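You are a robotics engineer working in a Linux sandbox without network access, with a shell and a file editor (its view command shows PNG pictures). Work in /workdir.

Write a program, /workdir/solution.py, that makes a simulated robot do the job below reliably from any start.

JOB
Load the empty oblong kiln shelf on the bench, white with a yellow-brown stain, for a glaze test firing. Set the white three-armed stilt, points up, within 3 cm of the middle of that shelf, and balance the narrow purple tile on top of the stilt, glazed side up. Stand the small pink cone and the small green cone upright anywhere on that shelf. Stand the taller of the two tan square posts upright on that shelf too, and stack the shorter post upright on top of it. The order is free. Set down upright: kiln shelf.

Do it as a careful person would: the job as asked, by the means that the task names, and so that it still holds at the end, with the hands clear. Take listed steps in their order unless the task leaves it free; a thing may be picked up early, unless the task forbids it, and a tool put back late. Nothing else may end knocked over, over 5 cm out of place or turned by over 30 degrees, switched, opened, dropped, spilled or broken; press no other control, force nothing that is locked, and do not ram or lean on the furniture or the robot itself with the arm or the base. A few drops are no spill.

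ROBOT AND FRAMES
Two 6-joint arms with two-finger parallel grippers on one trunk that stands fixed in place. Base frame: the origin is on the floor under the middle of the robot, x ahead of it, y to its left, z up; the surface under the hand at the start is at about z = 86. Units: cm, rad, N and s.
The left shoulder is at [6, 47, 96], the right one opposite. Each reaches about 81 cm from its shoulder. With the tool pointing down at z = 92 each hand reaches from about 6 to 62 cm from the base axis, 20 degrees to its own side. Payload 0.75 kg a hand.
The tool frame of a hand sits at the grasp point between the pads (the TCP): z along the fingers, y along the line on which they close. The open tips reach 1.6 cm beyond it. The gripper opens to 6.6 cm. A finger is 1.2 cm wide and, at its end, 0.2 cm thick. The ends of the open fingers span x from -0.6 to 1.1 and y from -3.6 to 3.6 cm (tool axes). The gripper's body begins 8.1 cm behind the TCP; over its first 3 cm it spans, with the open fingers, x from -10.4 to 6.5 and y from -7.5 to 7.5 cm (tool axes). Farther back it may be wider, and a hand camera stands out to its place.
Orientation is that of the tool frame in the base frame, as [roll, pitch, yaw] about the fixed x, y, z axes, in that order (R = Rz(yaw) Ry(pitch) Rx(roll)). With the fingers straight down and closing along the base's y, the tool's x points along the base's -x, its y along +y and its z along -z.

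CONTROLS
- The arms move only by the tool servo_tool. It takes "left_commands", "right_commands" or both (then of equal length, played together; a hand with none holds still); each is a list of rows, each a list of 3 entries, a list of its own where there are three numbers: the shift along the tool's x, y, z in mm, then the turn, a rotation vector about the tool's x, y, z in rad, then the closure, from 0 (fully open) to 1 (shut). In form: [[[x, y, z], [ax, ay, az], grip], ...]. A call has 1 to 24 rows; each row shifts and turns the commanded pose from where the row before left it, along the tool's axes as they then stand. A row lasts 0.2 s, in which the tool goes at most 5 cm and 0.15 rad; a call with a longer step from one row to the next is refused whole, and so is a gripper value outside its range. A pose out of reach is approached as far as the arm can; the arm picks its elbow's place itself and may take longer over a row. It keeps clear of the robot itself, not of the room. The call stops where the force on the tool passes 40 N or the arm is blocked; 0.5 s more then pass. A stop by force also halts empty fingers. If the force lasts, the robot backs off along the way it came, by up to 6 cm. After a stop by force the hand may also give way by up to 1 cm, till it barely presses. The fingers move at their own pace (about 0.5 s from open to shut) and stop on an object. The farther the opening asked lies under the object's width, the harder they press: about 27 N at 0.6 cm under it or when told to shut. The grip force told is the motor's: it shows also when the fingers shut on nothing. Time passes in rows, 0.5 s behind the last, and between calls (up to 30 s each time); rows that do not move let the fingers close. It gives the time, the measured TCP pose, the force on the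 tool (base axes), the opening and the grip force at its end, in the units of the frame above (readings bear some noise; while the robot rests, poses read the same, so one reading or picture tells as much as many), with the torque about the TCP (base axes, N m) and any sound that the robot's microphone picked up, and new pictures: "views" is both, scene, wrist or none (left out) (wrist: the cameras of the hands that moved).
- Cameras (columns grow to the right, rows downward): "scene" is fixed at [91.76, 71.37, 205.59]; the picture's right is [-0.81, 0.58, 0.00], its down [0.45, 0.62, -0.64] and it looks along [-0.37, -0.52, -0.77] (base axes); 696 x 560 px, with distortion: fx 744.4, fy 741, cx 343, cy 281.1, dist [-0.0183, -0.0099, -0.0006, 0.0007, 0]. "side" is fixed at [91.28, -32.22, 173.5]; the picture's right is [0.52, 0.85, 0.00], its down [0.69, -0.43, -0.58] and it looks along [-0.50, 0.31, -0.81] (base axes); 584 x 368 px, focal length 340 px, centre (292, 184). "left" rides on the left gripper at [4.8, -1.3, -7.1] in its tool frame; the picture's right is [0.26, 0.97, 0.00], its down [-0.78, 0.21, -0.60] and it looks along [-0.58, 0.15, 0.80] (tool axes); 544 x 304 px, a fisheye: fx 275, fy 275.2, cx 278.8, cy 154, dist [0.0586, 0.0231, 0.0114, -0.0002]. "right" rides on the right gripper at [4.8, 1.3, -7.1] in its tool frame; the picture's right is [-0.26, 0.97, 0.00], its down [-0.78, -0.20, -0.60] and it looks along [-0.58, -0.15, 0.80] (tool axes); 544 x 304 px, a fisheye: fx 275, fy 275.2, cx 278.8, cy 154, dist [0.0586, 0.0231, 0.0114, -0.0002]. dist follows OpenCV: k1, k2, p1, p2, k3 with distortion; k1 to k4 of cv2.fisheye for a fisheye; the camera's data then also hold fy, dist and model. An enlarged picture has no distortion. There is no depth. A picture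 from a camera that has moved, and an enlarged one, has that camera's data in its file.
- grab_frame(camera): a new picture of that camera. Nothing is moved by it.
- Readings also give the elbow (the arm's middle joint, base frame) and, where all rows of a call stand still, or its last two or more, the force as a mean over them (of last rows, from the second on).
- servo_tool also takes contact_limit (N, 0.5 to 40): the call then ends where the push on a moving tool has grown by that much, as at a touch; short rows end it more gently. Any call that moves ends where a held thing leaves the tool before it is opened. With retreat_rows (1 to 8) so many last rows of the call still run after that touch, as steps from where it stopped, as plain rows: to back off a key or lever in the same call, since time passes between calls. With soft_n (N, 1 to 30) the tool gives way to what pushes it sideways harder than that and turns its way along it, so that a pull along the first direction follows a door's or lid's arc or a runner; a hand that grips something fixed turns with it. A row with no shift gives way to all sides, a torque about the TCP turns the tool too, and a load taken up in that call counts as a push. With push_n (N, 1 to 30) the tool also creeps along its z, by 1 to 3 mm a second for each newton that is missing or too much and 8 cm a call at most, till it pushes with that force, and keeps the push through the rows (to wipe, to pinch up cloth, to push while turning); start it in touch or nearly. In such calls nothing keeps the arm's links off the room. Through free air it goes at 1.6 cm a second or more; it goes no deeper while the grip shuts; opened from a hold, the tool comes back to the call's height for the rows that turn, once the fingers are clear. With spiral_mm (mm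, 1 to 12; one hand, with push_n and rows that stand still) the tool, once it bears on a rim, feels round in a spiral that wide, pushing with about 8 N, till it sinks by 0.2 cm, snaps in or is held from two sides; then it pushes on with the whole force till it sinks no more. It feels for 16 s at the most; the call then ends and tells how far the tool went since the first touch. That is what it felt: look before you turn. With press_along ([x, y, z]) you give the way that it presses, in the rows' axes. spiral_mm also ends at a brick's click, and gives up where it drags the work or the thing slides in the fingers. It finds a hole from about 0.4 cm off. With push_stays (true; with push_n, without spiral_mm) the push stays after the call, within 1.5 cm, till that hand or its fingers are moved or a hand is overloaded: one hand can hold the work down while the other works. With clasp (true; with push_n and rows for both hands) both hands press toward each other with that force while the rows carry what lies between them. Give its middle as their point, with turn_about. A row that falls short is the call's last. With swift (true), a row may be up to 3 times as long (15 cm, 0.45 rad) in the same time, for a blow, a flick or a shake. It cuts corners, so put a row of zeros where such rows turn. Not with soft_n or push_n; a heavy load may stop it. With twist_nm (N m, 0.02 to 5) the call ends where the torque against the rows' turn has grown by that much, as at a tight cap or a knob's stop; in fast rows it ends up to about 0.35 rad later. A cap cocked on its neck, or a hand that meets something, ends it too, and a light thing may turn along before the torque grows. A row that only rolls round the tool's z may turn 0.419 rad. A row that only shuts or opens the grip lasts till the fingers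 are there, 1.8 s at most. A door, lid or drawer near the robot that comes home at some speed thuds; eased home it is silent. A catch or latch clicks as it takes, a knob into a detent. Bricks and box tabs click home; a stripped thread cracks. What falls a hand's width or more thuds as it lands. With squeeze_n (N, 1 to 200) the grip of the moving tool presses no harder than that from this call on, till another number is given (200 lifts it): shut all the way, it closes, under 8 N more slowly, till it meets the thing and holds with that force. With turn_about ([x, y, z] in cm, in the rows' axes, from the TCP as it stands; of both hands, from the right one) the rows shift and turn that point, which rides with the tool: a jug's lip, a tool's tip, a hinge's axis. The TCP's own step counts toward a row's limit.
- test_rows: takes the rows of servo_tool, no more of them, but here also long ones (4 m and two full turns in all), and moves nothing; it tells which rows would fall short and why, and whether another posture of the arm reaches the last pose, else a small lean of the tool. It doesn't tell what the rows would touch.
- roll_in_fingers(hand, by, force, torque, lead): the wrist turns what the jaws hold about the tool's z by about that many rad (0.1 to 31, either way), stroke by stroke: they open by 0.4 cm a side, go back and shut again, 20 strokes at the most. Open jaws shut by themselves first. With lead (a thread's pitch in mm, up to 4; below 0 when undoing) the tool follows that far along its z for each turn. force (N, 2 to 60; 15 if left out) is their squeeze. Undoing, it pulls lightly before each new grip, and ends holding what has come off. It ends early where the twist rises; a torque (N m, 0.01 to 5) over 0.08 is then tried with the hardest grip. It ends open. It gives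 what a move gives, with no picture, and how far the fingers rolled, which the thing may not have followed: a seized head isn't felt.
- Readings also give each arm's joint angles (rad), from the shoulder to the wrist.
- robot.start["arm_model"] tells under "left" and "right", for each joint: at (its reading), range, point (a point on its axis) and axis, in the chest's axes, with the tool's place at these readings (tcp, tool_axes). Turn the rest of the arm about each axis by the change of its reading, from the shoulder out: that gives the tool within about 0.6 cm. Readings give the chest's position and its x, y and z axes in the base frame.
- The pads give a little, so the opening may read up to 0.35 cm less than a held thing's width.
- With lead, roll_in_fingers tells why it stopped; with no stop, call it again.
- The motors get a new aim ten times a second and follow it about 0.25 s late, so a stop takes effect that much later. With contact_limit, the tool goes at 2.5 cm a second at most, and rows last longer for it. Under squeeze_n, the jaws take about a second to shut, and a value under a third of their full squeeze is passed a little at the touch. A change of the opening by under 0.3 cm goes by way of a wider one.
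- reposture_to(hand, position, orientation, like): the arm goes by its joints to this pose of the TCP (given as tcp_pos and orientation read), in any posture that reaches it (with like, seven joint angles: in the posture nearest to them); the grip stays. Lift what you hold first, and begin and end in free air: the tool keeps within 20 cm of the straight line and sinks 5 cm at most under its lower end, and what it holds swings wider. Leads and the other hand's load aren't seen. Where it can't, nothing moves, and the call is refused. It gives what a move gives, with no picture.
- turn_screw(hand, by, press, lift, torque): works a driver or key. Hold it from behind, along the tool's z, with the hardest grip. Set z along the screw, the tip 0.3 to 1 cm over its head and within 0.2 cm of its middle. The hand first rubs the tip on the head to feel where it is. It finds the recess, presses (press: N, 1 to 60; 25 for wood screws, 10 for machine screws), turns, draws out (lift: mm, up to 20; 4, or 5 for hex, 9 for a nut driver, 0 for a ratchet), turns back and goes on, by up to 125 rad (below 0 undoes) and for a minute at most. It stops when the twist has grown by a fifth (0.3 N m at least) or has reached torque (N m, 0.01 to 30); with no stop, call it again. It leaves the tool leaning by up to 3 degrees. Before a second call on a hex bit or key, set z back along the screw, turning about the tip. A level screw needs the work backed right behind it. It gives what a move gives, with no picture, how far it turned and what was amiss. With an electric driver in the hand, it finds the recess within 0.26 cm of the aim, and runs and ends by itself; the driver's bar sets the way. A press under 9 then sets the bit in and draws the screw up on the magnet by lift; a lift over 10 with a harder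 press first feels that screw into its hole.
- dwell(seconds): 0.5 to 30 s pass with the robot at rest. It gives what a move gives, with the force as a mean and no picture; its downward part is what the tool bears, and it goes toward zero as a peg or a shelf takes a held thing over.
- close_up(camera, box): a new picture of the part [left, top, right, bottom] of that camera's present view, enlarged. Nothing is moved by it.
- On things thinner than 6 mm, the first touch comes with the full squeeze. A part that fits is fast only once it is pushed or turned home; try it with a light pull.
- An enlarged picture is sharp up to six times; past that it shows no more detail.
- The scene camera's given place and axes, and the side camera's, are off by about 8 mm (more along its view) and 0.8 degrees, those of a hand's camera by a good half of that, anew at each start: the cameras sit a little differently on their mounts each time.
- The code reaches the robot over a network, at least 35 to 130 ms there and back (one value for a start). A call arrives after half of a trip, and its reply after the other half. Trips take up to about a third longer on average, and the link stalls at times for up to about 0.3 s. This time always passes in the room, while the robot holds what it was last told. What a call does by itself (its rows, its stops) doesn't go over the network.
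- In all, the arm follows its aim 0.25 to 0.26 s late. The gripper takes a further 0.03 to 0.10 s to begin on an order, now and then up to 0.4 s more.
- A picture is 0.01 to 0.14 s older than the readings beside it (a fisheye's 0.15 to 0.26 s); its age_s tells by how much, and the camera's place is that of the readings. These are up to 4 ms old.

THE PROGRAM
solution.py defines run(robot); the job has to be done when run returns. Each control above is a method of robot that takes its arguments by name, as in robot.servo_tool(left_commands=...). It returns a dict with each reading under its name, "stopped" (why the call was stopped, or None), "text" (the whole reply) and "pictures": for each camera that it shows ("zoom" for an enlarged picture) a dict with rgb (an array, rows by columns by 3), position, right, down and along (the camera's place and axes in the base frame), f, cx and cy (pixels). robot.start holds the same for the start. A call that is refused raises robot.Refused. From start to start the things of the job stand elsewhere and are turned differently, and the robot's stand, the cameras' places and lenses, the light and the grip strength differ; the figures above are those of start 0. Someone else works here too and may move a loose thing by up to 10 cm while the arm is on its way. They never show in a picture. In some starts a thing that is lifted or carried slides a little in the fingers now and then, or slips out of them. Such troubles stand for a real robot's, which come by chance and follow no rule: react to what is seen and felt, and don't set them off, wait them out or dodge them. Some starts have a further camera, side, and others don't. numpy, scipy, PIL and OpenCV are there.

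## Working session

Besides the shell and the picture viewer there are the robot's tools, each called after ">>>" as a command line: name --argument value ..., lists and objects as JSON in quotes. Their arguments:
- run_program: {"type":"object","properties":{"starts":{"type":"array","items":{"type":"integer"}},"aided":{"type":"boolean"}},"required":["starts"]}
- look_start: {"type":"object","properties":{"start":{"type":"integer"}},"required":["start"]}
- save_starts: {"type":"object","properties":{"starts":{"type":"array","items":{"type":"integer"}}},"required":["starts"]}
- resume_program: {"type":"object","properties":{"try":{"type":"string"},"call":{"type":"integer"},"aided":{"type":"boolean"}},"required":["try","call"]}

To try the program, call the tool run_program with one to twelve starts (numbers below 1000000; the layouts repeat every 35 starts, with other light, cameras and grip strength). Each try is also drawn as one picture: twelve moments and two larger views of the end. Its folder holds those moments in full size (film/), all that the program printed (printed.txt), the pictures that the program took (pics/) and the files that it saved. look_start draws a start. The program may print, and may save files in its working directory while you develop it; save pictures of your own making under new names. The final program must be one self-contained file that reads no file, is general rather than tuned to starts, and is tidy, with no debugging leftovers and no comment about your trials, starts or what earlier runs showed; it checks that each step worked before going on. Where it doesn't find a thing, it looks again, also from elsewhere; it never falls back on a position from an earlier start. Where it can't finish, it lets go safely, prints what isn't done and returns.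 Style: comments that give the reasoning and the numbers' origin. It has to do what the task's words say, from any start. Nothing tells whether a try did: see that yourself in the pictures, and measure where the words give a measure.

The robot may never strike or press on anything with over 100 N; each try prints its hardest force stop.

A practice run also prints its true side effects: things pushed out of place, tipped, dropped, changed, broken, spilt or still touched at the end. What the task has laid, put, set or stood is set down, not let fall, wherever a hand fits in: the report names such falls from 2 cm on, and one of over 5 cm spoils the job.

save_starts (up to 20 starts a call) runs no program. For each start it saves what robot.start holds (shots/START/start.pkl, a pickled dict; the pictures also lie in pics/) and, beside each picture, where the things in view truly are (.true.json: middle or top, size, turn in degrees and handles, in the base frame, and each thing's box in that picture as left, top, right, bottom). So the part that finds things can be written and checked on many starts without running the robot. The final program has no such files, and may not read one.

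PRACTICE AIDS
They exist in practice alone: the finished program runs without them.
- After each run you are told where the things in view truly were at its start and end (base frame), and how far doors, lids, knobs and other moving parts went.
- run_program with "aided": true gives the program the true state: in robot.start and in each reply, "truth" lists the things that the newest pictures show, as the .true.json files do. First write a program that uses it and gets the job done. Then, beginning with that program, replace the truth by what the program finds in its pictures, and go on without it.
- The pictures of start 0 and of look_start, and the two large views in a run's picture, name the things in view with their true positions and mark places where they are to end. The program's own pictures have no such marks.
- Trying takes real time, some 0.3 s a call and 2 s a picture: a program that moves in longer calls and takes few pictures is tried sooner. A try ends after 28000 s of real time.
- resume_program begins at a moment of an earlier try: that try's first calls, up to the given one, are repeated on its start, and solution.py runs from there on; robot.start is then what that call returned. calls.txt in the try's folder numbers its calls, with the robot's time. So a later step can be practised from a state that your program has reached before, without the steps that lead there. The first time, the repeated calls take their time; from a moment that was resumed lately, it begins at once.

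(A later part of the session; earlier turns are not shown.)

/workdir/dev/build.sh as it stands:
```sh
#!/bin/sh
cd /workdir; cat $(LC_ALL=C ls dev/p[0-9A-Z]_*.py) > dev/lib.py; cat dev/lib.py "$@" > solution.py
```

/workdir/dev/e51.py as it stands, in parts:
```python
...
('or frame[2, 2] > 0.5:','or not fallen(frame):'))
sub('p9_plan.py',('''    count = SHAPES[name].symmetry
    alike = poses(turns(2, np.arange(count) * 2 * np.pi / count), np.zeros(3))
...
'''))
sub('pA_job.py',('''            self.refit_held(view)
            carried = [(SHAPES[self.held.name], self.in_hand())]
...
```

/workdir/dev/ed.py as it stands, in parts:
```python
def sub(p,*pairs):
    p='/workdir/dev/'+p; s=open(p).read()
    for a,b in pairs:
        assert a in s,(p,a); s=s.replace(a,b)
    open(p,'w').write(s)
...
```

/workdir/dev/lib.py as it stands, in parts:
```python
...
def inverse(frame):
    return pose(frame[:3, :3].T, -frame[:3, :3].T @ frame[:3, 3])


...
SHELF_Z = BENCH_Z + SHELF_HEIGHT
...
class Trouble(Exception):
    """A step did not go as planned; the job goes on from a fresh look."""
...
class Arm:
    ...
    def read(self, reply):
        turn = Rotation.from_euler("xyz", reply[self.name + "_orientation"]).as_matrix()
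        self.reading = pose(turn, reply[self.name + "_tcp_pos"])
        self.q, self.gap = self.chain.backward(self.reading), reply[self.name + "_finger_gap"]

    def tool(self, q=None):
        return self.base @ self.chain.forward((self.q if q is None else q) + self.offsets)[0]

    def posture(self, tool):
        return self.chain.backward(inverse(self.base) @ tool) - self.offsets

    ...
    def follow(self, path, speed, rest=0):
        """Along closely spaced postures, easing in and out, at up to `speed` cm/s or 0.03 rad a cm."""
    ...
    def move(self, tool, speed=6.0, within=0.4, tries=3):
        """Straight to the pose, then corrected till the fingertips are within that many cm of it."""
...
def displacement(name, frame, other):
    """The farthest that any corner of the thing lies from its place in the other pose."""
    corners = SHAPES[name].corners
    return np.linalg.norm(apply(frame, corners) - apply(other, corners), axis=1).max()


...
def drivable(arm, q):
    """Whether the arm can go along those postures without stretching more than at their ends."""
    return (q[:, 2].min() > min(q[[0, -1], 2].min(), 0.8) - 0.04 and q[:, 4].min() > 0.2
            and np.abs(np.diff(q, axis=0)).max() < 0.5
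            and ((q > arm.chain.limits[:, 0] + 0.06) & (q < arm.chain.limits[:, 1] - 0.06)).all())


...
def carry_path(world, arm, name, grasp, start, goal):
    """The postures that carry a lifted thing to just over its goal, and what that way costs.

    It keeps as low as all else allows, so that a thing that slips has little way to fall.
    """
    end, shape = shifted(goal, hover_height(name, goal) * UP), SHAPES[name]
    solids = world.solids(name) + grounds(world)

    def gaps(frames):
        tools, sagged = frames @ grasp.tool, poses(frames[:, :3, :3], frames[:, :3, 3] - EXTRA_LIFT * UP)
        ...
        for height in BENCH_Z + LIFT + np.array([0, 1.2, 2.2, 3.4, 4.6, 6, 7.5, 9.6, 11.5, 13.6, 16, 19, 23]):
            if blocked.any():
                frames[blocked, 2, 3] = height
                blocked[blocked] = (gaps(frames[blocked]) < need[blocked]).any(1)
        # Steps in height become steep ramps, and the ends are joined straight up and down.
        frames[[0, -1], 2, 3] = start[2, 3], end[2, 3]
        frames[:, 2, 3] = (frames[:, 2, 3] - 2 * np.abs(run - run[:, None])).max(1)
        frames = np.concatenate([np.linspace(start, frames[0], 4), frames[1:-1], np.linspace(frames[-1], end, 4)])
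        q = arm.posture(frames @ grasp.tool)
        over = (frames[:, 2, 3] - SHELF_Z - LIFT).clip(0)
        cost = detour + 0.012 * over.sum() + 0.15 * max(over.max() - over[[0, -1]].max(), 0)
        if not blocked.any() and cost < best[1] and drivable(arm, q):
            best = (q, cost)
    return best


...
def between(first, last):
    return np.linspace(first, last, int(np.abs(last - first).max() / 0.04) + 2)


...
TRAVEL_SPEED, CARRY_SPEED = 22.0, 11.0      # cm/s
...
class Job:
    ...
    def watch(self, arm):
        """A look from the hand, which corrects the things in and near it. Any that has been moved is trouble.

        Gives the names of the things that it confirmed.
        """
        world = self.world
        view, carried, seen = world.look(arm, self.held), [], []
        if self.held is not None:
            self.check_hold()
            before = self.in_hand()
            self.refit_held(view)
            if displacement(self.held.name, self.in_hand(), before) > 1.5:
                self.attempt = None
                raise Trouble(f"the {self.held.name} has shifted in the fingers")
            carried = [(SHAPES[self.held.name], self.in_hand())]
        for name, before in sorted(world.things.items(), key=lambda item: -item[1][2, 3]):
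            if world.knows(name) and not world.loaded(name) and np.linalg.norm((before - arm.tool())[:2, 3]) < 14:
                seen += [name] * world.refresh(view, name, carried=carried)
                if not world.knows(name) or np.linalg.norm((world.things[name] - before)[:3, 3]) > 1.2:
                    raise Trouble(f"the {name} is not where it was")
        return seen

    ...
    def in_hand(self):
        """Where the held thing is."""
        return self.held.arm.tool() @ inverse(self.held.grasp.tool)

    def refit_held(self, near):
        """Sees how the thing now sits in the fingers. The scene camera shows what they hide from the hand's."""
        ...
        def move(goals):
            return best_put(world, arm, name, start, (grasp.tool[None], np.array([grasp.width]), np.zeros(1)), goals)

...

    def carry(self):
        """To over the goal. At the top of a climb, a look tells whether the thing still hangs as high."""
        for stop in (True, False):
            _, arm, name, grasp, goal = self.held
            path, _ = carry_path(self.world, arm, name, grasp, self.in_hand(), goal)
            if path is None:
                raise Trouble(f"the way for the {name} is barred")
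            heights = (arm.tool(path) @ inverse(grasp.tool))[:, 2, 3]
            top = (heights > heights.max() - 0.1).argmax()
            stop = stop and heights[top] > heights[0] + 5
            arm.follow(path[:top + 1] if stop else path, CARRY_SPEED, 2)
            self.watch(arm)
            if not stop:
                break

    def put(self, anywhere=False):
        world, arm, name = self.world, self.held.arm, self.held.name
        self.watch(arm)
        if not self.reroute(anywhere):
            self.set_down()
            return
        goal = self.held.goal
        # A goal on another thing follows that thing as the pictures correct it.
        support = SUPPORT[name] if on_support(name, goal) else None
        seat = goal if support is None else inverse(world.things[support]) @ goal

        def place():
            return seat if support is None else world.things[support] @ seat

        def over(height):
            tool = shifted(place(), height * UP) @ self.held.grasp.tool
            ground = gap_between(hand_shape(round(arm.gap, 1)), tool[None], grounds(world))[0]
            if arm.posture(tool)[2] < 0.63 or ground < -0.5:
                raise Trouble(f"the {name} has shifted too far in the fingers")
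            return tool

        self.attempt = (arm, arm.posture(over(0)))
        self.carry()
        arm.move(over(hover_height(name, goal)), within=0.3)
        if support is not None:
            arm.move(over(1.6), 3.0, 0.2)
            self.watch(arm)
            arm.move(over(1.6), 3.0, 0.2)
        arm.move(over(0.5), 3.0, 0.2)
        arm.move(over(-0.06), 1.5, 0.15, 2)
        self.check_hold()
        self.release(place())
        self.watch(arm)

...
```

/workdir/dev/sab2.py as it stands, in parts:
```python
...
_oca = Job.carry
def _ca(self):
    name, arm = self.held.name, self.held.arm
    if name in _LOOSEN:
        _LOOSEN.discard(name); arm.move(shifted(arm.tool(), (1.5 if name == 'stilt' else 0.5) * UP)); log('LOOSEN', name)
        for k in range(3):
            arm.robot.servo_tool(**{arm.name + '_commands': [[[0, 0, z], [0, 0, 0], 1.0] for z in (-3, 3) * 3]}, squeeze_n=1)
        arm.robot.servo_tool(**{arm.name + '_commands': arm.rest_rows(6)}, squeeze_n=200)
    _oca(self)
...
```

```bash
cd /workdir; cat dev/dbg.py dev/sab.py dev/sab2.py; cat dev/ed.py
```

```text
# ======== development logging (not part of the final program) ========
import pickle, time, traceback, os
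_LOG = open('log.txt', 'w'); _T0 = time.time(); _S = dict(t=0.0, truth={}, n=0, calls=0, pics=0, job=None)
_NAMES = {'kiln stilt': 'stilt', 'liner tile': 'tile', 'firing cone': 'pink cone', 'guard cone': 'green cone', 'kiln post': 'tall post', 'short kiln post': 'short post', 'half kiln shelf': 'shelf'}
np.set_printoptions(precision=2, suppress=True, linewidth=200)
def log(*a):
    print('%6.1f' % _S['t'], *a, file=_LOG, flush=True)
class _Spy:
    def __init__(self, robot): self.r = robot; self.start = robot.start; self.Refused = robot.Refused; self.see(robot.start)
    def see(self, r):
        _S['t'] = r.get('time_s', _S['t'])
        for t in r.get('truth') or []:
            if t['name'] in _NAMES and 'centre' in t:
                n = _NAMES[t['name']]; c = np.array(t.get('centre', t.get('top'))); old = _S['truth'].get(n)
                _S.setdefault('raw', {})[n] = (_S['calls'], t)
                if old is None or np.abs(c - old[0]).max() > 0.15 or abs(t.get('yaw', 0) - old[1]) > 2:
                    log('      TRUTH', n, c, 'y%s t%s' % (t.get('yaw'), t.get('tilt')), 'foot', t['foot_top_z'][0])
                    _S['truth'][n] = (c, t.get('yaw', 0))
    def __getattr__(self, k):
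        def f(**kw):
            r = getattr(self.r, k)(**kw); _S['calls'] += 1; _S['pics'] += len(r.get('pictures') or {}); self.see(r)
            if r.get('stopped') or 'out of reach' in r['text'] or 'sound' in r['text'].lower():
                log('  CALL', _S['calls'], k, r.get('stopped'), '|', ' | '.join(l for l in r['text'].split('\n') if not l.startswith(('left_', 'right_', 'chest', 'time', 'left joints', 'right joints')))[:500])
            return r
        return f
def _wrap(obj, name, after):
    old = getattr(obj, name) if not isinstance(obj, dict) else obj[name]
    def new(*a, **k):
        t = time.process_time(); r = old(*a, **k); after(r, time.process_time() - t, *a, **k); return r
    if isinstance(obj, dict): obj[name] = new
    else: setattr(obj, name, new)
def _draw(view, shape, frame, im, col):
    p = view.project(apply(frame, shape.points[shape.visible(apply(inverse(frame), view.frame[:3, 3]))]))
    for q in p.clip(-1e4, 1e4): cv2.circle(im, (int(q[0] * 8), int(q[1] * 8)), 6, col, -1, cv2.LINE_AA, 3)
def _keep(view, tag):
    job = _S['job']; _S['n'] += 1
    d = dict(rgb=cv2.imencode('.png', view.rgb.clip(0, 255).astype(np.uint8))[1], usable=np.packbits(view.usable), frame=view.frame, focal=view.focal, centre=view.centre, lens=view.lens, dist=view.dist, wood=view.wood,
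             things=dict(job.world.things), shelf=job.world.shelf, tag=tag, call=_S['calls'],
             held=None if job.held is None else (job.held.name, job.in_hand(), job.held.arm.tool()), gap=job.held and job.held.arm.gap, truth=dict(_S.get('raw', {})))
    pickle.dump(d, open('v%03d.pkl' % _S['n'], 'wb')); return 'v%03d' % _S['n']
def _pp(f): return '(%.2f %.2f %.2f y%.0f%s)' % (*f[:3, 3], yaw_of(f) / DEG, '' if f[2, 2] > 0.9999 else ' t%.1f' % (np.arccos(min(f[2, 2], 1)) / DEG))
_oc = Arm.calibrate
def _cal(self, tool, cov):
    d = difference(tool, self.tool()); _oc(self, tool, cov)
    _S['cal'] = 'was off %s %s deg sd %.2f' % (d[:3], d[3:] / DEG, np.sqrt(np.trace(cov[:3, :3])))
Arm.calibrate = _cal
_wrap(World, 'look', lambda v, t, w, arm, *a: log('  look', arm.name, _keep(v, 'look'), 'c%d' % _S['calls'], _S.pop('cal', 'NOT LOCATED'), '' if arm.mount is not None else 'NO MOUNT'))
_wrap(World, 'scene', lambda v, t, w, *a: v is not None and log('  scene', _keep(v, 'scene'), 'c%d' % _S['calls'], *a))
_wrap(World, 'map_bench', lambda r, t, w: log('map %.0fs' % t, 'shelf', _pp(w.shelf), *[n + _pp(f) for n, f in w.things.items()]))
_wrap(World, 'search', lambda r, t, w, v, n, *a: log('   search', n, r and _pp(w.things[n]), '%.1fs' % t))
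_oj = judge
def judge(view, name, frame, others):
    r = _oj(view, name, frame, others); _S.setdefault('judged', []).append(r); return r
_obf = best_fit
def best_fit(*a):
    r = _obf(*a); _S.setdefault('bf', r); return r
_ochk = World.refresh
def _chk(self, view, name, *a, **k):
    old = self.things[name]; _S.pop('bf', None); r = _ochk(self, view, name, *a, **k); new = self.things[name]; d = difference(new, old)
    if r or _S['bf'].share > 0.3: log('   check', name, r, 'q%.2f s%.2f' % _S['bf'][1:], d[:3], d[3:] / DEG, 'LOST' * (name in self.lost))
    return r
World.refresh = _chk
_owh = Job.refit_held
def _wh(self, view):
    _S['judged'] = []; old = self.held.grasp.tool; was = self.in_hand(); _owh(self, view); new = self.held.grasp.tool; P = pose(np.eye(3), PINCH)
    d = difference(inverse(P) @ inverse(new) @ old @ P, np.eye(4))
    at = lambda f: ' '.join('%.2f/%.2f' % r[1:] for r in [r for r in _S['judged'] if np.allclose(r.frame, f)][-2:])
    log('   in hand', at(self.in_hand()), 'u', at(was), 'n%d' % len(_S['judged']), d[:3], d[3:] / DEG, 'gap', self.held.arm.gap, _pp(self.in_hand()))
Job.refit_held = _wh
_omv = Arm.move
def _mv(self, tool, *a, **k):
    c = _S['calls']; _S['first'] = None; _omv(self, tool, *a, **k)
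    log('  move', self.name, apply(tool, PINCH), 'first', _S.get('first'), 'miss', self.miss(tool), '%.1f deg' % (np.linalg.norm(difference(tool, self.tool())[3:]) / DEG), 'calls', _S['calls'] - c, 'lead', (self.lead * 1000).round())
Arm.move = _mv
_ofo = Arm.follow
def _fo(self, path, speed, rest=0):
    _ofo(self, path, speed, rest)
    if 8 < speed < 15: log('  follow', self.name, speed, 'miss', self.miss(self.tool(path[-1])), 'q', self.q)
    else: _S['first'] = self.miss(self.tool(path[-1]))
Arm.follow = _fo
_wrap(Arm, 'open_to', lambda r, t, arm, g: log('  gap', g, '->', arm.gap, 'c%d' % _S['calls']))
_wrap(globals(), 'plan_thing', lambda p, t, w, arms, n, *m: log('PLAN' if n in w.things else ' replan', n, '%.1f' % p.cost, '%.0fs' % t, *([] if p.goal is None else [p.arm.name, n in w.things and _pp(w.things[n]), '->', _pp(p.goal), 'lean %.0f' % (np.arcsin(-p.grasp.tool[2, 0]) / DEG), 'at', apply(p.grasp.tool, PINCH), 'c%d' % _S['calls']])))
_wrap(Job, 'hunt', lambda r, t, j, n: log('HUNTED', n, j.world.knows(n)))
_wrap(Arm, 'get_in_step', lambda r, t, a: log('  sync', a.name, 'c%d' % _S['calls'], ((a.chain.backward(a.told) - a.q) * 1000).round()))
_oinit = Job.__init__
def _init(self, robot): _S['job'] = self; _oinit(self, robot)
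Job.__init__ = _init
_otr = Trouble.__init__
def _tr(self, *a): log('TROUBLE', *a, 'c%d' % _S['calls']); _otr(self, *a)
Trouble.__init__ = _tr
_S['joints'] = []
_opl = Arm.play
def _pl(self, postures, rest):
    q0 = self.q.copy(); _opl(self, postures, rest)
    _S['joints'].append(dict(arm=self.name, aim=self.chain.backward(self.told), q=self.q.copy(), q0=q0, goal=np.array(postures[-1]), way=self.way.copy(), lead=self.lead.copy(), rest=rest, n=len(postures), load=self.load, held=_S['job'].held and _S['job'].held.name, z=apply(self.tool(), PINCH)[2], t=_S['t']))
Arm.play = _pl
_run = run
def run(robot):
    try: _run(_Spy(robot))
    except Exception:
        log(traceback.format_exc()); print(traceback.format_exc()[-700:])
    w = _S['job'].world; pickle.dump(_S['joints'], open('joints.pkl', 'wb'))
    if w.shelf is not None: log('END shelf', _pp(w.shelf), *[n + _pp(f) for n, f in w.things.items()])
    print('sim %.0f real %.0f cpu %.0f calls %d pics %d' % (_S['t'], time.time() - _T0, time.process_time(), _S['calls'], _S['pics']))


# ======== practice only: lays things over first, to try the recoveries ========
_PENDING = {'stilt': [lying(SHAPES['stilt'], (-1.88, 0, 1))], 'pink cone': FALLEN_CONE[:2], 'green cone': FALLEN_CONE[2:], 'tall post': FALLEN['tall post'], 'short post': FALLEN['short post']}
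_opt = plan_thing
def plan_thing(world, arms, name, start, move):
    if name in _PENDING:
        p = move(spare_goals(world, name, _PENDING[name])); log('SABOTAGE', name, p.cost)
        if np.isfinite(p.cost): return p
        del _PENDING[name]
    return _opt(world, arms, name, start, move)
_orl = Job.release
def _rl(self, frame):
    _PENDING.pop(self.held.name, None); _orl(self, frame)
Job.release = _rl


# ======== practice only: loosens the grip once at the start of a carry, and stops after the tile ========
_LOOSEN = {'stilt', 'tile'}
_oca = Job.carry
def _ca(self):
    name, arm = self.held.name, self.held.arm
    if name in _LOOSEN:
        _LOOSEN.discard(name); arm.move(shifted(arm.tool(), (1.5 if name == 'stilt' else 0.5) * UP)); log('LOOSEN', name)
        for k in range(3):
            arm.robot.servo_tool(**{arm.name + '_commands': [[[0, 0, z], [0, 0, 0], 1.0] for z in (-3, 3) * 3]}, squeeze_n=1)
        arm.robot.servo_tool(**{arm.name + '_commands': arm.rest_rows(6)}, squeeze_n=200)
    _oca(self)
Job.carry = _ca
_onp = Job.next_plan
Job.next_plan = lambda self: None if self.world.done('tile') else _onp(self)
def sub(p,*pairs):
    p='/workdir/dev/'+p; s=open(p).read()
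    for a,b in pairs:
        assert a in s,(p,a); s=s.replace(a,b)
    open(p,'w').write(s)
def between(p,a,b,new):
    p='/workdir/dev/'+p; s=open(p).read(); i=s.index(a); j=len(s) if b is None else s.index(b,i+1)
    open(p,'w').write(s[:i]+new+s[j:])
```

```bash
cd /workdir; ls runs | tail -30; for s in 1148 1222; do echo == $s; sed -n '/LOOSEN tile/,$p' runs/021_start$s/log.txt | cut -c1-210 | head -32; done
```

```text
015_start1666
015_start1703
015_start1740
015_start1777
015_start1814
015_start1851
016_start1592
017_start1814
018_start1592
018_start1814
018_start1888
018_start1925
018_start1962
018_start1999
018_start2036
018_start2073
018_start2110
018_start2147
018_start2184
018_start2221
019_start1000
019_start1037
019_start1074
019_start1111
020_start1037
021_start1148
021_start1185
021_start1222
021_start1259
021_start1296
== 1148
 221.0 LOOSEN tile
 222.8       TRUTH tile [ 30.3 -21.2  88.2] y-21.0 t13 foot 86.0
 232.5       TRUTH stilt [ 66.2 -22.3  89.4] y177.0 t0 foot 88.2
 232.5       TRUTH tile [ 47.4 -13.9  89.9] y5.0 t10 foot 88.0
 232.5       TRUTH shelf [ 66.6 -22.4  87.1] y-96.0 t0 foot 86.0
 235.8       TRUTH stilt [ 71.9 -22.7  89.4] y169.0 t0 foot 88.2
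 235.8       TRUTH tile [ 56.  -16.3  86.5] y49.0 t0 foot 86.0
 235.8       TRUTH shelf [ 72.3 -22.8  87.1] y-104.0 t0 foot 86.0
 235.8   CALL 113 servo_tool stopped in row 14 (right hand): the held thing left the tool; the commanded pose is now the measured one | stopped in row 14 (right hand): the held thing left the tool; the commande
 235.8 TROUBLE stopped in row 14 (right hand): the held thing left the tool; the commanded pose is now the measured one c113
 237.0 TROUBLE the tile has slipped out c114
 238.4   gap 1.6 -> 1.61 c115
 246.8   move right [ 56.65 -23.21  99.41] first [ 0.16  0.04 -2.05] miss [ 0.13  0.04 -1.71] 1.8 deg calls 5 lead [0. 0. 0. 0. 0. 0.]
 247.7   sync right c121 [  0. -24.  -7.  -2.  -1.   1.]
 255.1   scene v025 c124
 255.1   scene v026 c125 [ 71.04 -20.44  90.2 ]
 255.1    search tile False 0.0s
 255.1    check tile False q0.00 s0.90 [0. 0. 0.] [0. 0. 0.] LOST
 255.1   scene v027 c126 [ 44.29 -45.79  88.  ]
 255.1    check green cone True q0.94 s1.00 [0. 0. 0.] [0. 0. 0.] 
 255.1    search tile False 0.5s
 255.1    search tile (55.99 -15.57 86.00 y49) 0.9s
 255.1 PLAN tile 5.2 0s right (55.99 -15.57 86.00 y49) -> (72.72 -22.76 89.37 y18) lean 35 at [-4.8   0.    0.48] c126
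 259.8   gap 4.3 -> 4.31 c127
 267.8   look right v028 c131 was off [-0.03 -0.   -0.02] [-0.03  0.06  0.07] deg sd 0.01 
 267.8    check tile True q0.98 s1.00 [ 0.04 -0.   -0.  ] [ 0.   -0.   -0.03] 
 267.8   move right [ 51.74 -20.5   91.98] first None miss [ 0.11 -0.08  0.05] 0.2 deg calls 0 lead [0. 0. 0. 0. 0. 0.]
 271.6   move right [ 52.52 -19.6   88.19] first [ 0.19 -0.05  0.03] miss [ 0.19 -0.05  0.03] 0.3 deg calls 1 lead [0. 0. 0. 0. 0. 0.]
 272.4   look right v029 c134 was off [-0.   -0.01 -0.03] [ 0.05  0.04 -0.09] deg sd 0.02 
 272.4    check tile True q0.97 s1.00 [-0.01 -0.01 -0.  ] [ 0.   -0.   -0.22] 
 275.7   move right [ 52.85 -19.19  86.48] first [0.1  0.01 0.02] miss [0.1  0.01 0.02] 0.3 deg calls 1 lead [0. 0. 0. 0. 0. 0.]
 277.2   gap 0 -> 1.78 c136
== 1222
 250.8 LOOSEN tile
 252.6       TRUTH tile [32.3 -0.3 88.2] y-21.0 t13 foot 86.0
 261.4       TRUTH stilt [67.8 15.6 89.4] y-98.0 t0 foot 88.2
 261.4       TRUTH tile [45.9  6.6 89. ] y-22.0 t19 foot 86.0
 261.4       TRUTH shelf [68.8 16.  87.1] y76.0 t0 foot 86.0
 264.2       TRUTH stilt [72.8 15.4 89.4] y-91.0 t0 foot 88.2
 264.2       TRUTH tile [53.5 11.8 86.5] y-44.0 t0 foot 86.0
 264.2       TRUTH shelf [73.8 15.9 87.1] y83.0 t0 foot 86.0
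 264.2   CALL 133 servo_tool stopped in row 11 (left hand): the held thing left the tool; the commanded pose is now the measured one | stopped in row 11 (left hand): the held thing left the tool; the commanded 
 264.2 TROUBLE stopped in row 11 (left hand): the held thing left the tool; the commanded pose is now the measured one c133
 265.4 TROUBLE the tile has slipped out c134
 266.6   gap 1.6 -> 1.6 c135
 274.6   move left [52.83 16.77 99.06] first [ 0.28  0.03 -2.39] miss [ 0.   -0.14 -2.41] 2.7 deg calls 5 lead [0. 0. 0. 0. 0. 0.]
 275.4   sync left c141 [  0. -23.  -8.   1.   1.  -1.]
 284.4   scene v032 c145
 284.4   scene v033 c146 [72.97 17.28 90.2 ]
 284.4    check stilt True q0.87 s1.00 [0. 0. 0.] [0. 0. 0.] 
 284.4   scene v034 c147 [69.05 13.14 90.2 ]
 284.4    search tile (54.24 12.33 86.00 y137) 1.1s
 284.4    check tile True q0.00 s0.96 [-14.81  -0.81  -2.2 ] [  0.    -0.   -42.64] 
 284.4   scene v035 c148 [26.06 -6.8  88.  ]
 284.4    check pink cone True q0.92 s1.00 [0. 0. 0.] [0. 0. 0.] 
 284.4 PLAN tile 6.0 0s left (54.24 12.33 86.00 y137) -> (41.33 8.00 86.00 y60) lean 20 at [1.2  0.   0.36] c148
 288.9   gap 4.3 -> 4.25 c149
 297.1   look left v036 c153 was off [-0.01 -0.01 -0.1 ] [-0.01 -0.03  0.  ] deg sd 0.02 
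 297.1    check tile True q0.96 s0.89 [-0.14  0.13 -0.  ] [ 0.   -0.    0.02] 
 297.1   move left [52.52 13.95 91.86] first None miss [-0.03  0.17  0.08] 0.1 deg calls 0 lead [0. 0. 0. 0. 0. 0.]
 300.5   move left [53.   13.5  88.14] first [0.14 0.04 0.12] miss [0.14 0.04 0.12] 0.4 deg calls 1 lead [0. 0. 0. 0. 0. 0.]
 301.3   look left v037 c156 was off [ 0.04 -0.01  0.01] [-0.01  0.04 -0.03] deg sd 0.03 
 301.3    check tile True q0.94 s0.87 [-0.48  0.48 -0.  ] [-0.   -0.    0.09] 
 305.4   move left [52.74 13.76 86.36] first [-0.04 -0.11  0.06] miss [-0.04 -0.11  0.06] 0.2 deg calls 1 lead [0. 0. 0. 0. 0. 0.]
 306.7   gap 0 -> 1.82 c158
```

```bash
cd /workdir; cp dev/p*.py keep/ 2>/dev/null; mkdir -p keep2; cp dev/p*.py keep2/; grep -n "carry_path" dev/*.py | grep -v lib.py; cd dev; cat > e60.py <<'EOF'
from ed import *
sub('p9_plan.py',
 ('"""The postures that carry a lifted thing to just over its goal, and what that way costs.', '"""The poses through which a lifted thing is carried to just over its goal, and what that way costs.'),
 ("""        q = arm.posture(frames @ grasp.tool)
        over =""", "        over ="),
 ("""        if not blocked.any() and cost < best[1] and drivable(arm, q):
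            best = (q, cost)
    return best
""", """        if not blocked.any() and cost < best[1] and drivable(arm, arm.posture(frames @ grasp.tool)):
            best = (frames, cost)
    return best


def split_at_climbs(frames):
    \"\"\"The path in legs that end where it has just risen to cross something.\"\"\"
    legs, first, heights = [], 0, frames[:, 2, 3]
    for i in range(1, len(frames) - 1):
        onward = np.linalg.norm((frames[-1] - frames[i])[:2, 3])
        if heights[i] > heights[first:i].min() + 0.9 and heights[i + 1] < heights[i] + 0.1 and onward > 1:
            legs.append(frames[first:i + 1])
            first = i
    return legs + [frames[first:]]
"""))
sub('pA_job.py',
 ("""            before = self.in_hand()
            self.refit_held(view)
            if displacement(self.held.name, self.in_hand(), before) > 1.5:
                self.attempt = None
                raise Trouble(f"the {self.held.name} has shifted in the fingers")
""", "            self.refit_held(view)\n"))
between('pA_job.py', "    def carry(self):", "    def put(self", '''    def watch_load(self, plan):
        """A look on the way, which was chosen for one pose of the thing in the fingers and may not suit another."""
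        self.watch(plan.arm)
        if displacement(plan.name, inverse(self.held.grasp.tool), inverse(plan.grasp.tool)) > 1.2:
            self.attempt = None
            raise Trouble(f"the {plan.name} has shifted in the fingers")

    def carry(self, plan):
        """To over the goal. Before the thing crosses anything, a look tells whether it still hangs as high."""
        path, _ = carry_path(self.world, plan.arm, plan.name, plan.grasp, self.in_hand(), plan.goal)
        if path is None:
            raise Trouble(f"the way for the {plan.name} is barred")
        for leg in split_at_climbs(path):
            plan.arm.follow(plan.arm.posture(leg @ self.held.grasp.tool), CARRY_SPEED, 2)
            self.watch_load(plan)

''')
sub('pA_job.py',
 ("        goal = self.held.goal\n", "        plan, goal = self.held, self.held.goal\n"),
 ("        self.carry()\n", "        self.carry(plan)\n"),
 ("""            arm.move(over(1.6), 3.0, 0.2)
            self.watch(arm)
""", """            arm.move(over(1.6), 3.0, 0.2)
            self.watch_load(plan)
"""))
sub('sab2.py', ("def _ca(self):", "def _ca(self, plan):"), ("    _oca(self)\n", "    _oca(self, plan)\n"))
EOF
python e60.py; cd ..; sh dev/build.sh dev/dbg.py dev/sab2.py; python -c "import ast;ast.parse(open('solution.py').read())"; sed -n 1,60p dev/an22.py
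```

```text
dev/an22.py:34:        q,c=carry_path(w,p.arm,name,p.grasp,shifted(f,LIFT*UP),p.goal); h=(p.arm.tool(q)@inverse(p.grasp.tool))[:,2,3].max()-max(SHELF_Z,p.goal[2,3])
dev/an24.py:4:ocp=lib.carry_path; oac=lib.access_cost
dev/an24.py:11:lib.carry_path=cp; lib.access_cost=ac
dev/an26.py:6:ocp=lib.carry_path; oac=lib.access_cost
dev/an26.py:13:lib.carry_path=cp; lib.access_cost=ac
dev/p9_plan.py:266:def carry_path(world, arm, name, grasp, start, goal):
dev/p9_plan.py:331:                cost = total[i] + carry_path(world, arm, name, grasp, start, frames[goal[i]])[1]
dev/pA_job.py:218:            path, _ = carry_path(self.world, arm, name, grasp, self.in_hand(), goal)
from devu import *
cv2.setNumThreads(1)
class R: pass
def setup(s):
    d,T=shot(s); r=R(); r.start=d; w=World(r); w.shelf=T.pop('shelf'); w.things=dict(T)
    w.clutter=Clutter.__new__(Clutter); w.clutter.aside=pickle.load(open('/workdir/dev/clutter.pkl','rb'))[s]
    arms=[Arm(r,h) for h in ('left','right')]
    for a in arms: a.q=parked(a)
    return w,arms
def lean(p,f): 
    t=f@p.grasp.tool; return int(round(np.arcsin(-t[2,0])/DEG))
if __name__=='__main__':
  mode=sys.argv[1]
  for s in map(int,sys.argv[2:]):
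    w,arms=setup(s); out=[]; t=time.time(); n=0; tot=0; rng=np.random.default_rng(s+ord(mode[-1]))
    for name in THINGS:
        if len(mode)>1: w.things[name]=w.things[name]@flat_pose(0,0,0,rng.uniform(-1,1)*(0.15 if name=='tile' else 3))
    while not all(map(w.done,THINGS)) and n<14:
        n+=1
        for name in THINGS:
            if w.done(name) or name in SUPPORT and not w.done(SUPPORT[name]): continue
            if mode[0]=='F' and FALLEN[name] and name not in w.__dict__.setdefault('fell',[]):
                w.fell.append(name)
                for k in range(50):
                    f=w.things[name]; f=flat_pose(*(f[:2,3]+[2,0]+rng.normal(0,3,2)),86,rng.uniform(0,7))@FALLEN[name][rng.integers(len(FALLEN[name]))]
                    if name=='stilt' and s%2: f=w.shelf@flat_pose(*rng.normal(0,2,2),2.2,rng.uniform(0,7))@FALLEN[name][0]; w.things[name]=f; break
                    if gap_between(SHAPES[name],f[None],w.solids(name)+grounds(w)[1:])[0]>1: w.things[name]=f; break
            p=plan_thing(w,arms,name,w.things[name],functools.partial(plan_move,w,arms,name))
            if np.isfinite(p.cost): break
            out.append(name[:4]+':X')
        else: out.append('STUCK'); break
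        f=w.things[name]; p.arm.gap=opening(p.grasp.width,ROOM_TO_PICK)
        if free_path(w,p.arm,p.arm.posture(withdrawn(name,f,f@p.grasp.tool))) is None: out.append('NOWAY')
        q,c=carry_path(w,p.arm,name,p.grasp,shifted(f,LIFT*UP),p.goal); h=(p.arm.tool(q)@inverse(p.grasp.tool))[:,2,3].max()-max(SHELF_Z,p.goal[2,3])
        w.things[name]=w.at_rest(name,p.goal); assert 0.4<p.goal[2,2]<0.95 or displacement(name,p.goal,w.things[name])<0.02,(name,p.goal,w.things[name]); fin=w.done(name); tot+=p.cost
        p.arm.q=p.arm.posture(withdrawn(name,p.goal,p.goal@p.grasp.tool)); pk=parked(p.arm)
        if free_path(w,p.arm,np.r_[p.arm.q[0],pk[1:]]) is None: out.append('NOWAYOUT')
        p.arm.q=pk
        out.append(f"{name[:2]}{'' if fin else '>'} {p.arm.name[0]} {p.cost:.0f} L{lean(p,p.goal)}"+(f'/{lean(p,f)}' if f[2,2]<0.5 else '')+(f" e{q[-1,2]:.2f}" if q[-1,2]<0.85 else '')+(f" h{h:.0f}" if h>2.6 else ''))
    print(s,'|'.join(out),'T%.0f %ds'%(tot,time.time()-t),flush=True)
```

```bash
cd /workdir/dev; python - <<'EOF'
from ed import *
sub('an22.py', ("h=(p.arm.tool(q)@inverse(p.grasp.tool))[:,2,3].max()-max(SHELF_Z,p.goal[2,3])", "fr=q; q=p.arm.posture(fr@p.grasp.tool); h=fr[:,2,3].max()-max(SHELF_Z,p.goal[2,3]); legs=split_at_climbs(fr)"),
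 ("""+(f" h{h:.0f}" if h>2.6 else ''))""", """+(f" h{h:.0f}" if h>2.6 else '')+' ['+','.join('%d:%.1f'%(len(l),l[-1,2,3]-86) for l in legs)+']')"""))
EOF
OMP_NUM_THREADS=1 timeout 500 python an22.py B 0 3 8 13 28 32
```

```text
0 st l 5 L28 h6 [12:8.3,7:5.7,18:4.5]|ti l 5 L28 h4 [5:5.7,8:4.5,15:6.9,6:6.5]|pi r 4 L35 h4 [5:3.5,3:4.5,8:3.5,14:4.5,4:5.7,7:4.5]|gr r 6 L41 h4 [24:4.5,5:5.7,7:4.5]|ta l 1 L0 [11:4.5,13:4.5]|sh l 2 L10 h4 [7:4.5,11:15.9,6:15.5] T22 38s
3 st l 4 L35 h4 [5:4.5,20:5.7,11:4.5]|ti l 5 L35 h4 [11:4.5,16:6.9,7:6.5]|pi r 1 L20 h4 [20:4.5,6:5.7,8:4.5]|gr r 5 L20 [23:4.5,9:4.5]|ta l 1 L0 [12:4.5,13:4.5]|sh l 2 L10 h4 [16:4.5,5:15.9,6:15.5] T18 21s
8 st l 2 L20 h5 [7:3.5,4:4.5,3:6.9,17:4.5]|ti l 4 L20 h4 [14:4.5,14:6.9,8:6.5]|pi r 2 L28 h4 [17:4.5,5:5.7,8:4.5]|gr r 6 L46 h5 [22:4.5,7:6.9,8:4.5]|ta l 1 L10 [5:4.5,14:4.5]|sh l 2 L10 h4 [16:4.5,5:15.9,6:15.5] T16 17s
13 st l 1 L20 h4 [5:4.5,8:5.7,12:4.5]|ti l 4 L20 h4 [11:4.5,16:6.9,8:6.5]|pi l 2 L10 [29:4.5,18:4.5]|gr r 5 L41 e0.82 h4 [24:4.5,5:5.7,8:4.5]|ta l 4 L20 h6 [15:4.5,9:8.3,12:4.5]|sh l 4 L28 h4 [13:4.5,13:15.9,7:15.4] T19 32s
28 st r 2 L28 h4 [21:4.5,8:5.7,12:4.5]|ti r 4 L20 h4 [13:4.5,15:6.9,8:6.5]|pi r 1 L10 [16:4.5,12:4.5]|gr r 3 L20 h4 [6:4.5,13:5.7,3:5.7,5:4.5]|ta l 4 L46 [14:4.5,12:4.5]|sh r 5 L46 h4 [25:15.9,7:15.5] T19 10s
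32 st l 3 L35 [15:4.5,20:4.5]|ti l 5 L28 h4 [7:4.5,22:6.9,9:6.5]|pi l 2 L28 h4 [17:4.5,6:5.7,8:4.5]|gr r 4 L41 h4 [18:4.5,4:5.7,8:4.5]|ta l 2 L20 [17:4.5,17:4.5]|sh l 4 L28 h4 [21:4.5,7:15.9,7:15.5] T19 20s
```

>>> run_program --starts '[1148,1222]' --aided true

```text
start 1148: the program ran to its end; ended at 255 s after 140 calls; force stops 0; side effects: none; picture: runs/022_start1148/film.png
truly, at the start (base frame, cm): kiln stilt middle [26.4, -6.6, 87.2], turned -170.0 degrees; half kiln shelf top [63.7, -22.6, 88.2], turned -92.0 degrees; liner tile middle [30.4, -21.3, 86.5], turned -22.0 degrees; firing cone middle [31.6, -37.8, 87.1], turned -170.0 degrees; guard cone middle [44.5, -46.4, 87.1], turned -152.0 degrees; kiln post middle [40.4, 13.2, 91.1], turned -163.0 degrees; short kiln post middle [32.4, 15.3, 88.5], turned 178.0 degrees; firing cone tip middle [31.5, -37.8, 89.5], turned to 0.0 degrees (shut 0.0, open 95.0); guard cone tip middle [44.4, -46.5, 89.5], turned to 0.0 degrees (shut 0.0, open 95.0); kitchen scale tare button middle [54.4, 59.5, 87.9], slid to -0.0 (shut 0.0, open 0.2); square tile middle [57.0, 47.0, 86.5], turned -96.0 degrees; half kiln shelf middle [63.7, -22.6, 87.1], turned -92.0 degrees
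truly, at the end (base frame, cm): kiln stilt middle [63.3, -22.6, 89.4], turned -180.0 degrees; half kiln shelf top [63.7, -22.6, 88.2], turned -92.0 degrees; liner tile middle [64.2, -23.2, 89.9], turned 30.0 degrees; firing cone middle [31.6, -37.8, 87.1], turned -170.0 degrees; guard cone middle [44.5, -46.4, 87.1], turned -152.0 degrees; kiln post middle [40.4, 13.2, 91.1], turned -163.0 degrees; short kiln post middle [32.4, 15.3, 88.5], turned 178.0 degrees; guard cone tip middle [44.4, -46.5, 89.5], turned to 0.0 degrees (shut 0.0, open 95.0); firing cone tip middle [31.5, -37.8, 89.5], turned to 0.0 degrees (shut 0.0, open 95.0)
truly, parts that move: firing cone tip turns from 0 (shut) to 95 (open) degrees: 0 at the start, 0 to 0 on the way, 0 at the end; guard cone tip turns from 0 (shut) to 95 (open) degrees: 0 at the start, 0 to 0 on the way, 0 at the end; kitchen scale tare button slides from 0 (shut) to 2 (open) mm: -0 at the start, -0 to -0 on the way, -0 at the end
Looking again, as the tile has shifted in the fingers.
Not done: pink cone, green cone, tall post, short post.
sim 255 real 314 cpu 66 calls 140 pics 49

start 1222: the program ran to its end; ended at 258 s after 148 calls; force stops 0; side effects: none; picture: runs/022_start1222/film.png
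truly, at the start (base frame, cm): kiln stilt middle [32.3, 8.6, 87.2], turned -61.0 degrees; half kiln shelf top [64.9, 16.6, 88.2], turned 69.0 degrees; liner tile middle [32.4, -0.2, 86.5], turned -21.0 degrees; firing cone middle [25.9, -7.8, 87.1], turned -166.0 degrees; guard cone middle [38.8, -19.3, 87.1], turned 22.0 degrees; kiln post middle [31.2, 28.1, 91.1], turned -97.0 degrees; short kiln post middle [30.2, 35.5, 88.5], turned 138.0 degrees; firing cone tip middle [25.8, -7.8, 89.5], turned to 0.0 degrees (shut 0.0, open 95.0); guard cone tip middle [38.9, -19.3, 89.5], turned to 0.0 degrees (shut 0.0, open 95.0); half kiln shelf middle [64.9, 16.6, 87.1], turned 69.0 degrees
truly, at the end (base frame, cm): kiln stilt middle [63.9, 16.3, 89.4], turned -105.0 degrees; half kiln shelf top [64.9, 16.6, 88.2], turned 69.0 degrees; liner tile middle [63.8, 16.2, 89.9], turned -15.0 degrees; firing cone middle [25.9, -7.8, 87.1], turned -166.0 degrees; guard cone middle [38.8, -19.3, 87.1], turned 22.0 degrees; kiln post middle [31.2, 28.1, 91.1], turned -97.0 degrees; short kiln post middle [30.2, 35.5, 88.5], turned 138.0 degrees
truly, parts that move: firing cone tip turns from 0 (shut) to 95 (open) degrees: 0 at the start, 0 to 0 on the way, 0 at the end; guard cone tip turns from 0 (shut) to 95 (open) degrees: 0 at the start, 0 to 0 on the way, 0 at the end
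Looking again, as the tile has shifted in the fingers.
Not done: pink cone, green cone, tall post, short post.
sim 257 real 313 cpu 66 calls 148 pics 51
```

```bash
cd /workdir; sh dev/build.sh dev/dbg.py; cp dev/p*.py keep/
```

```text
(no output)
```

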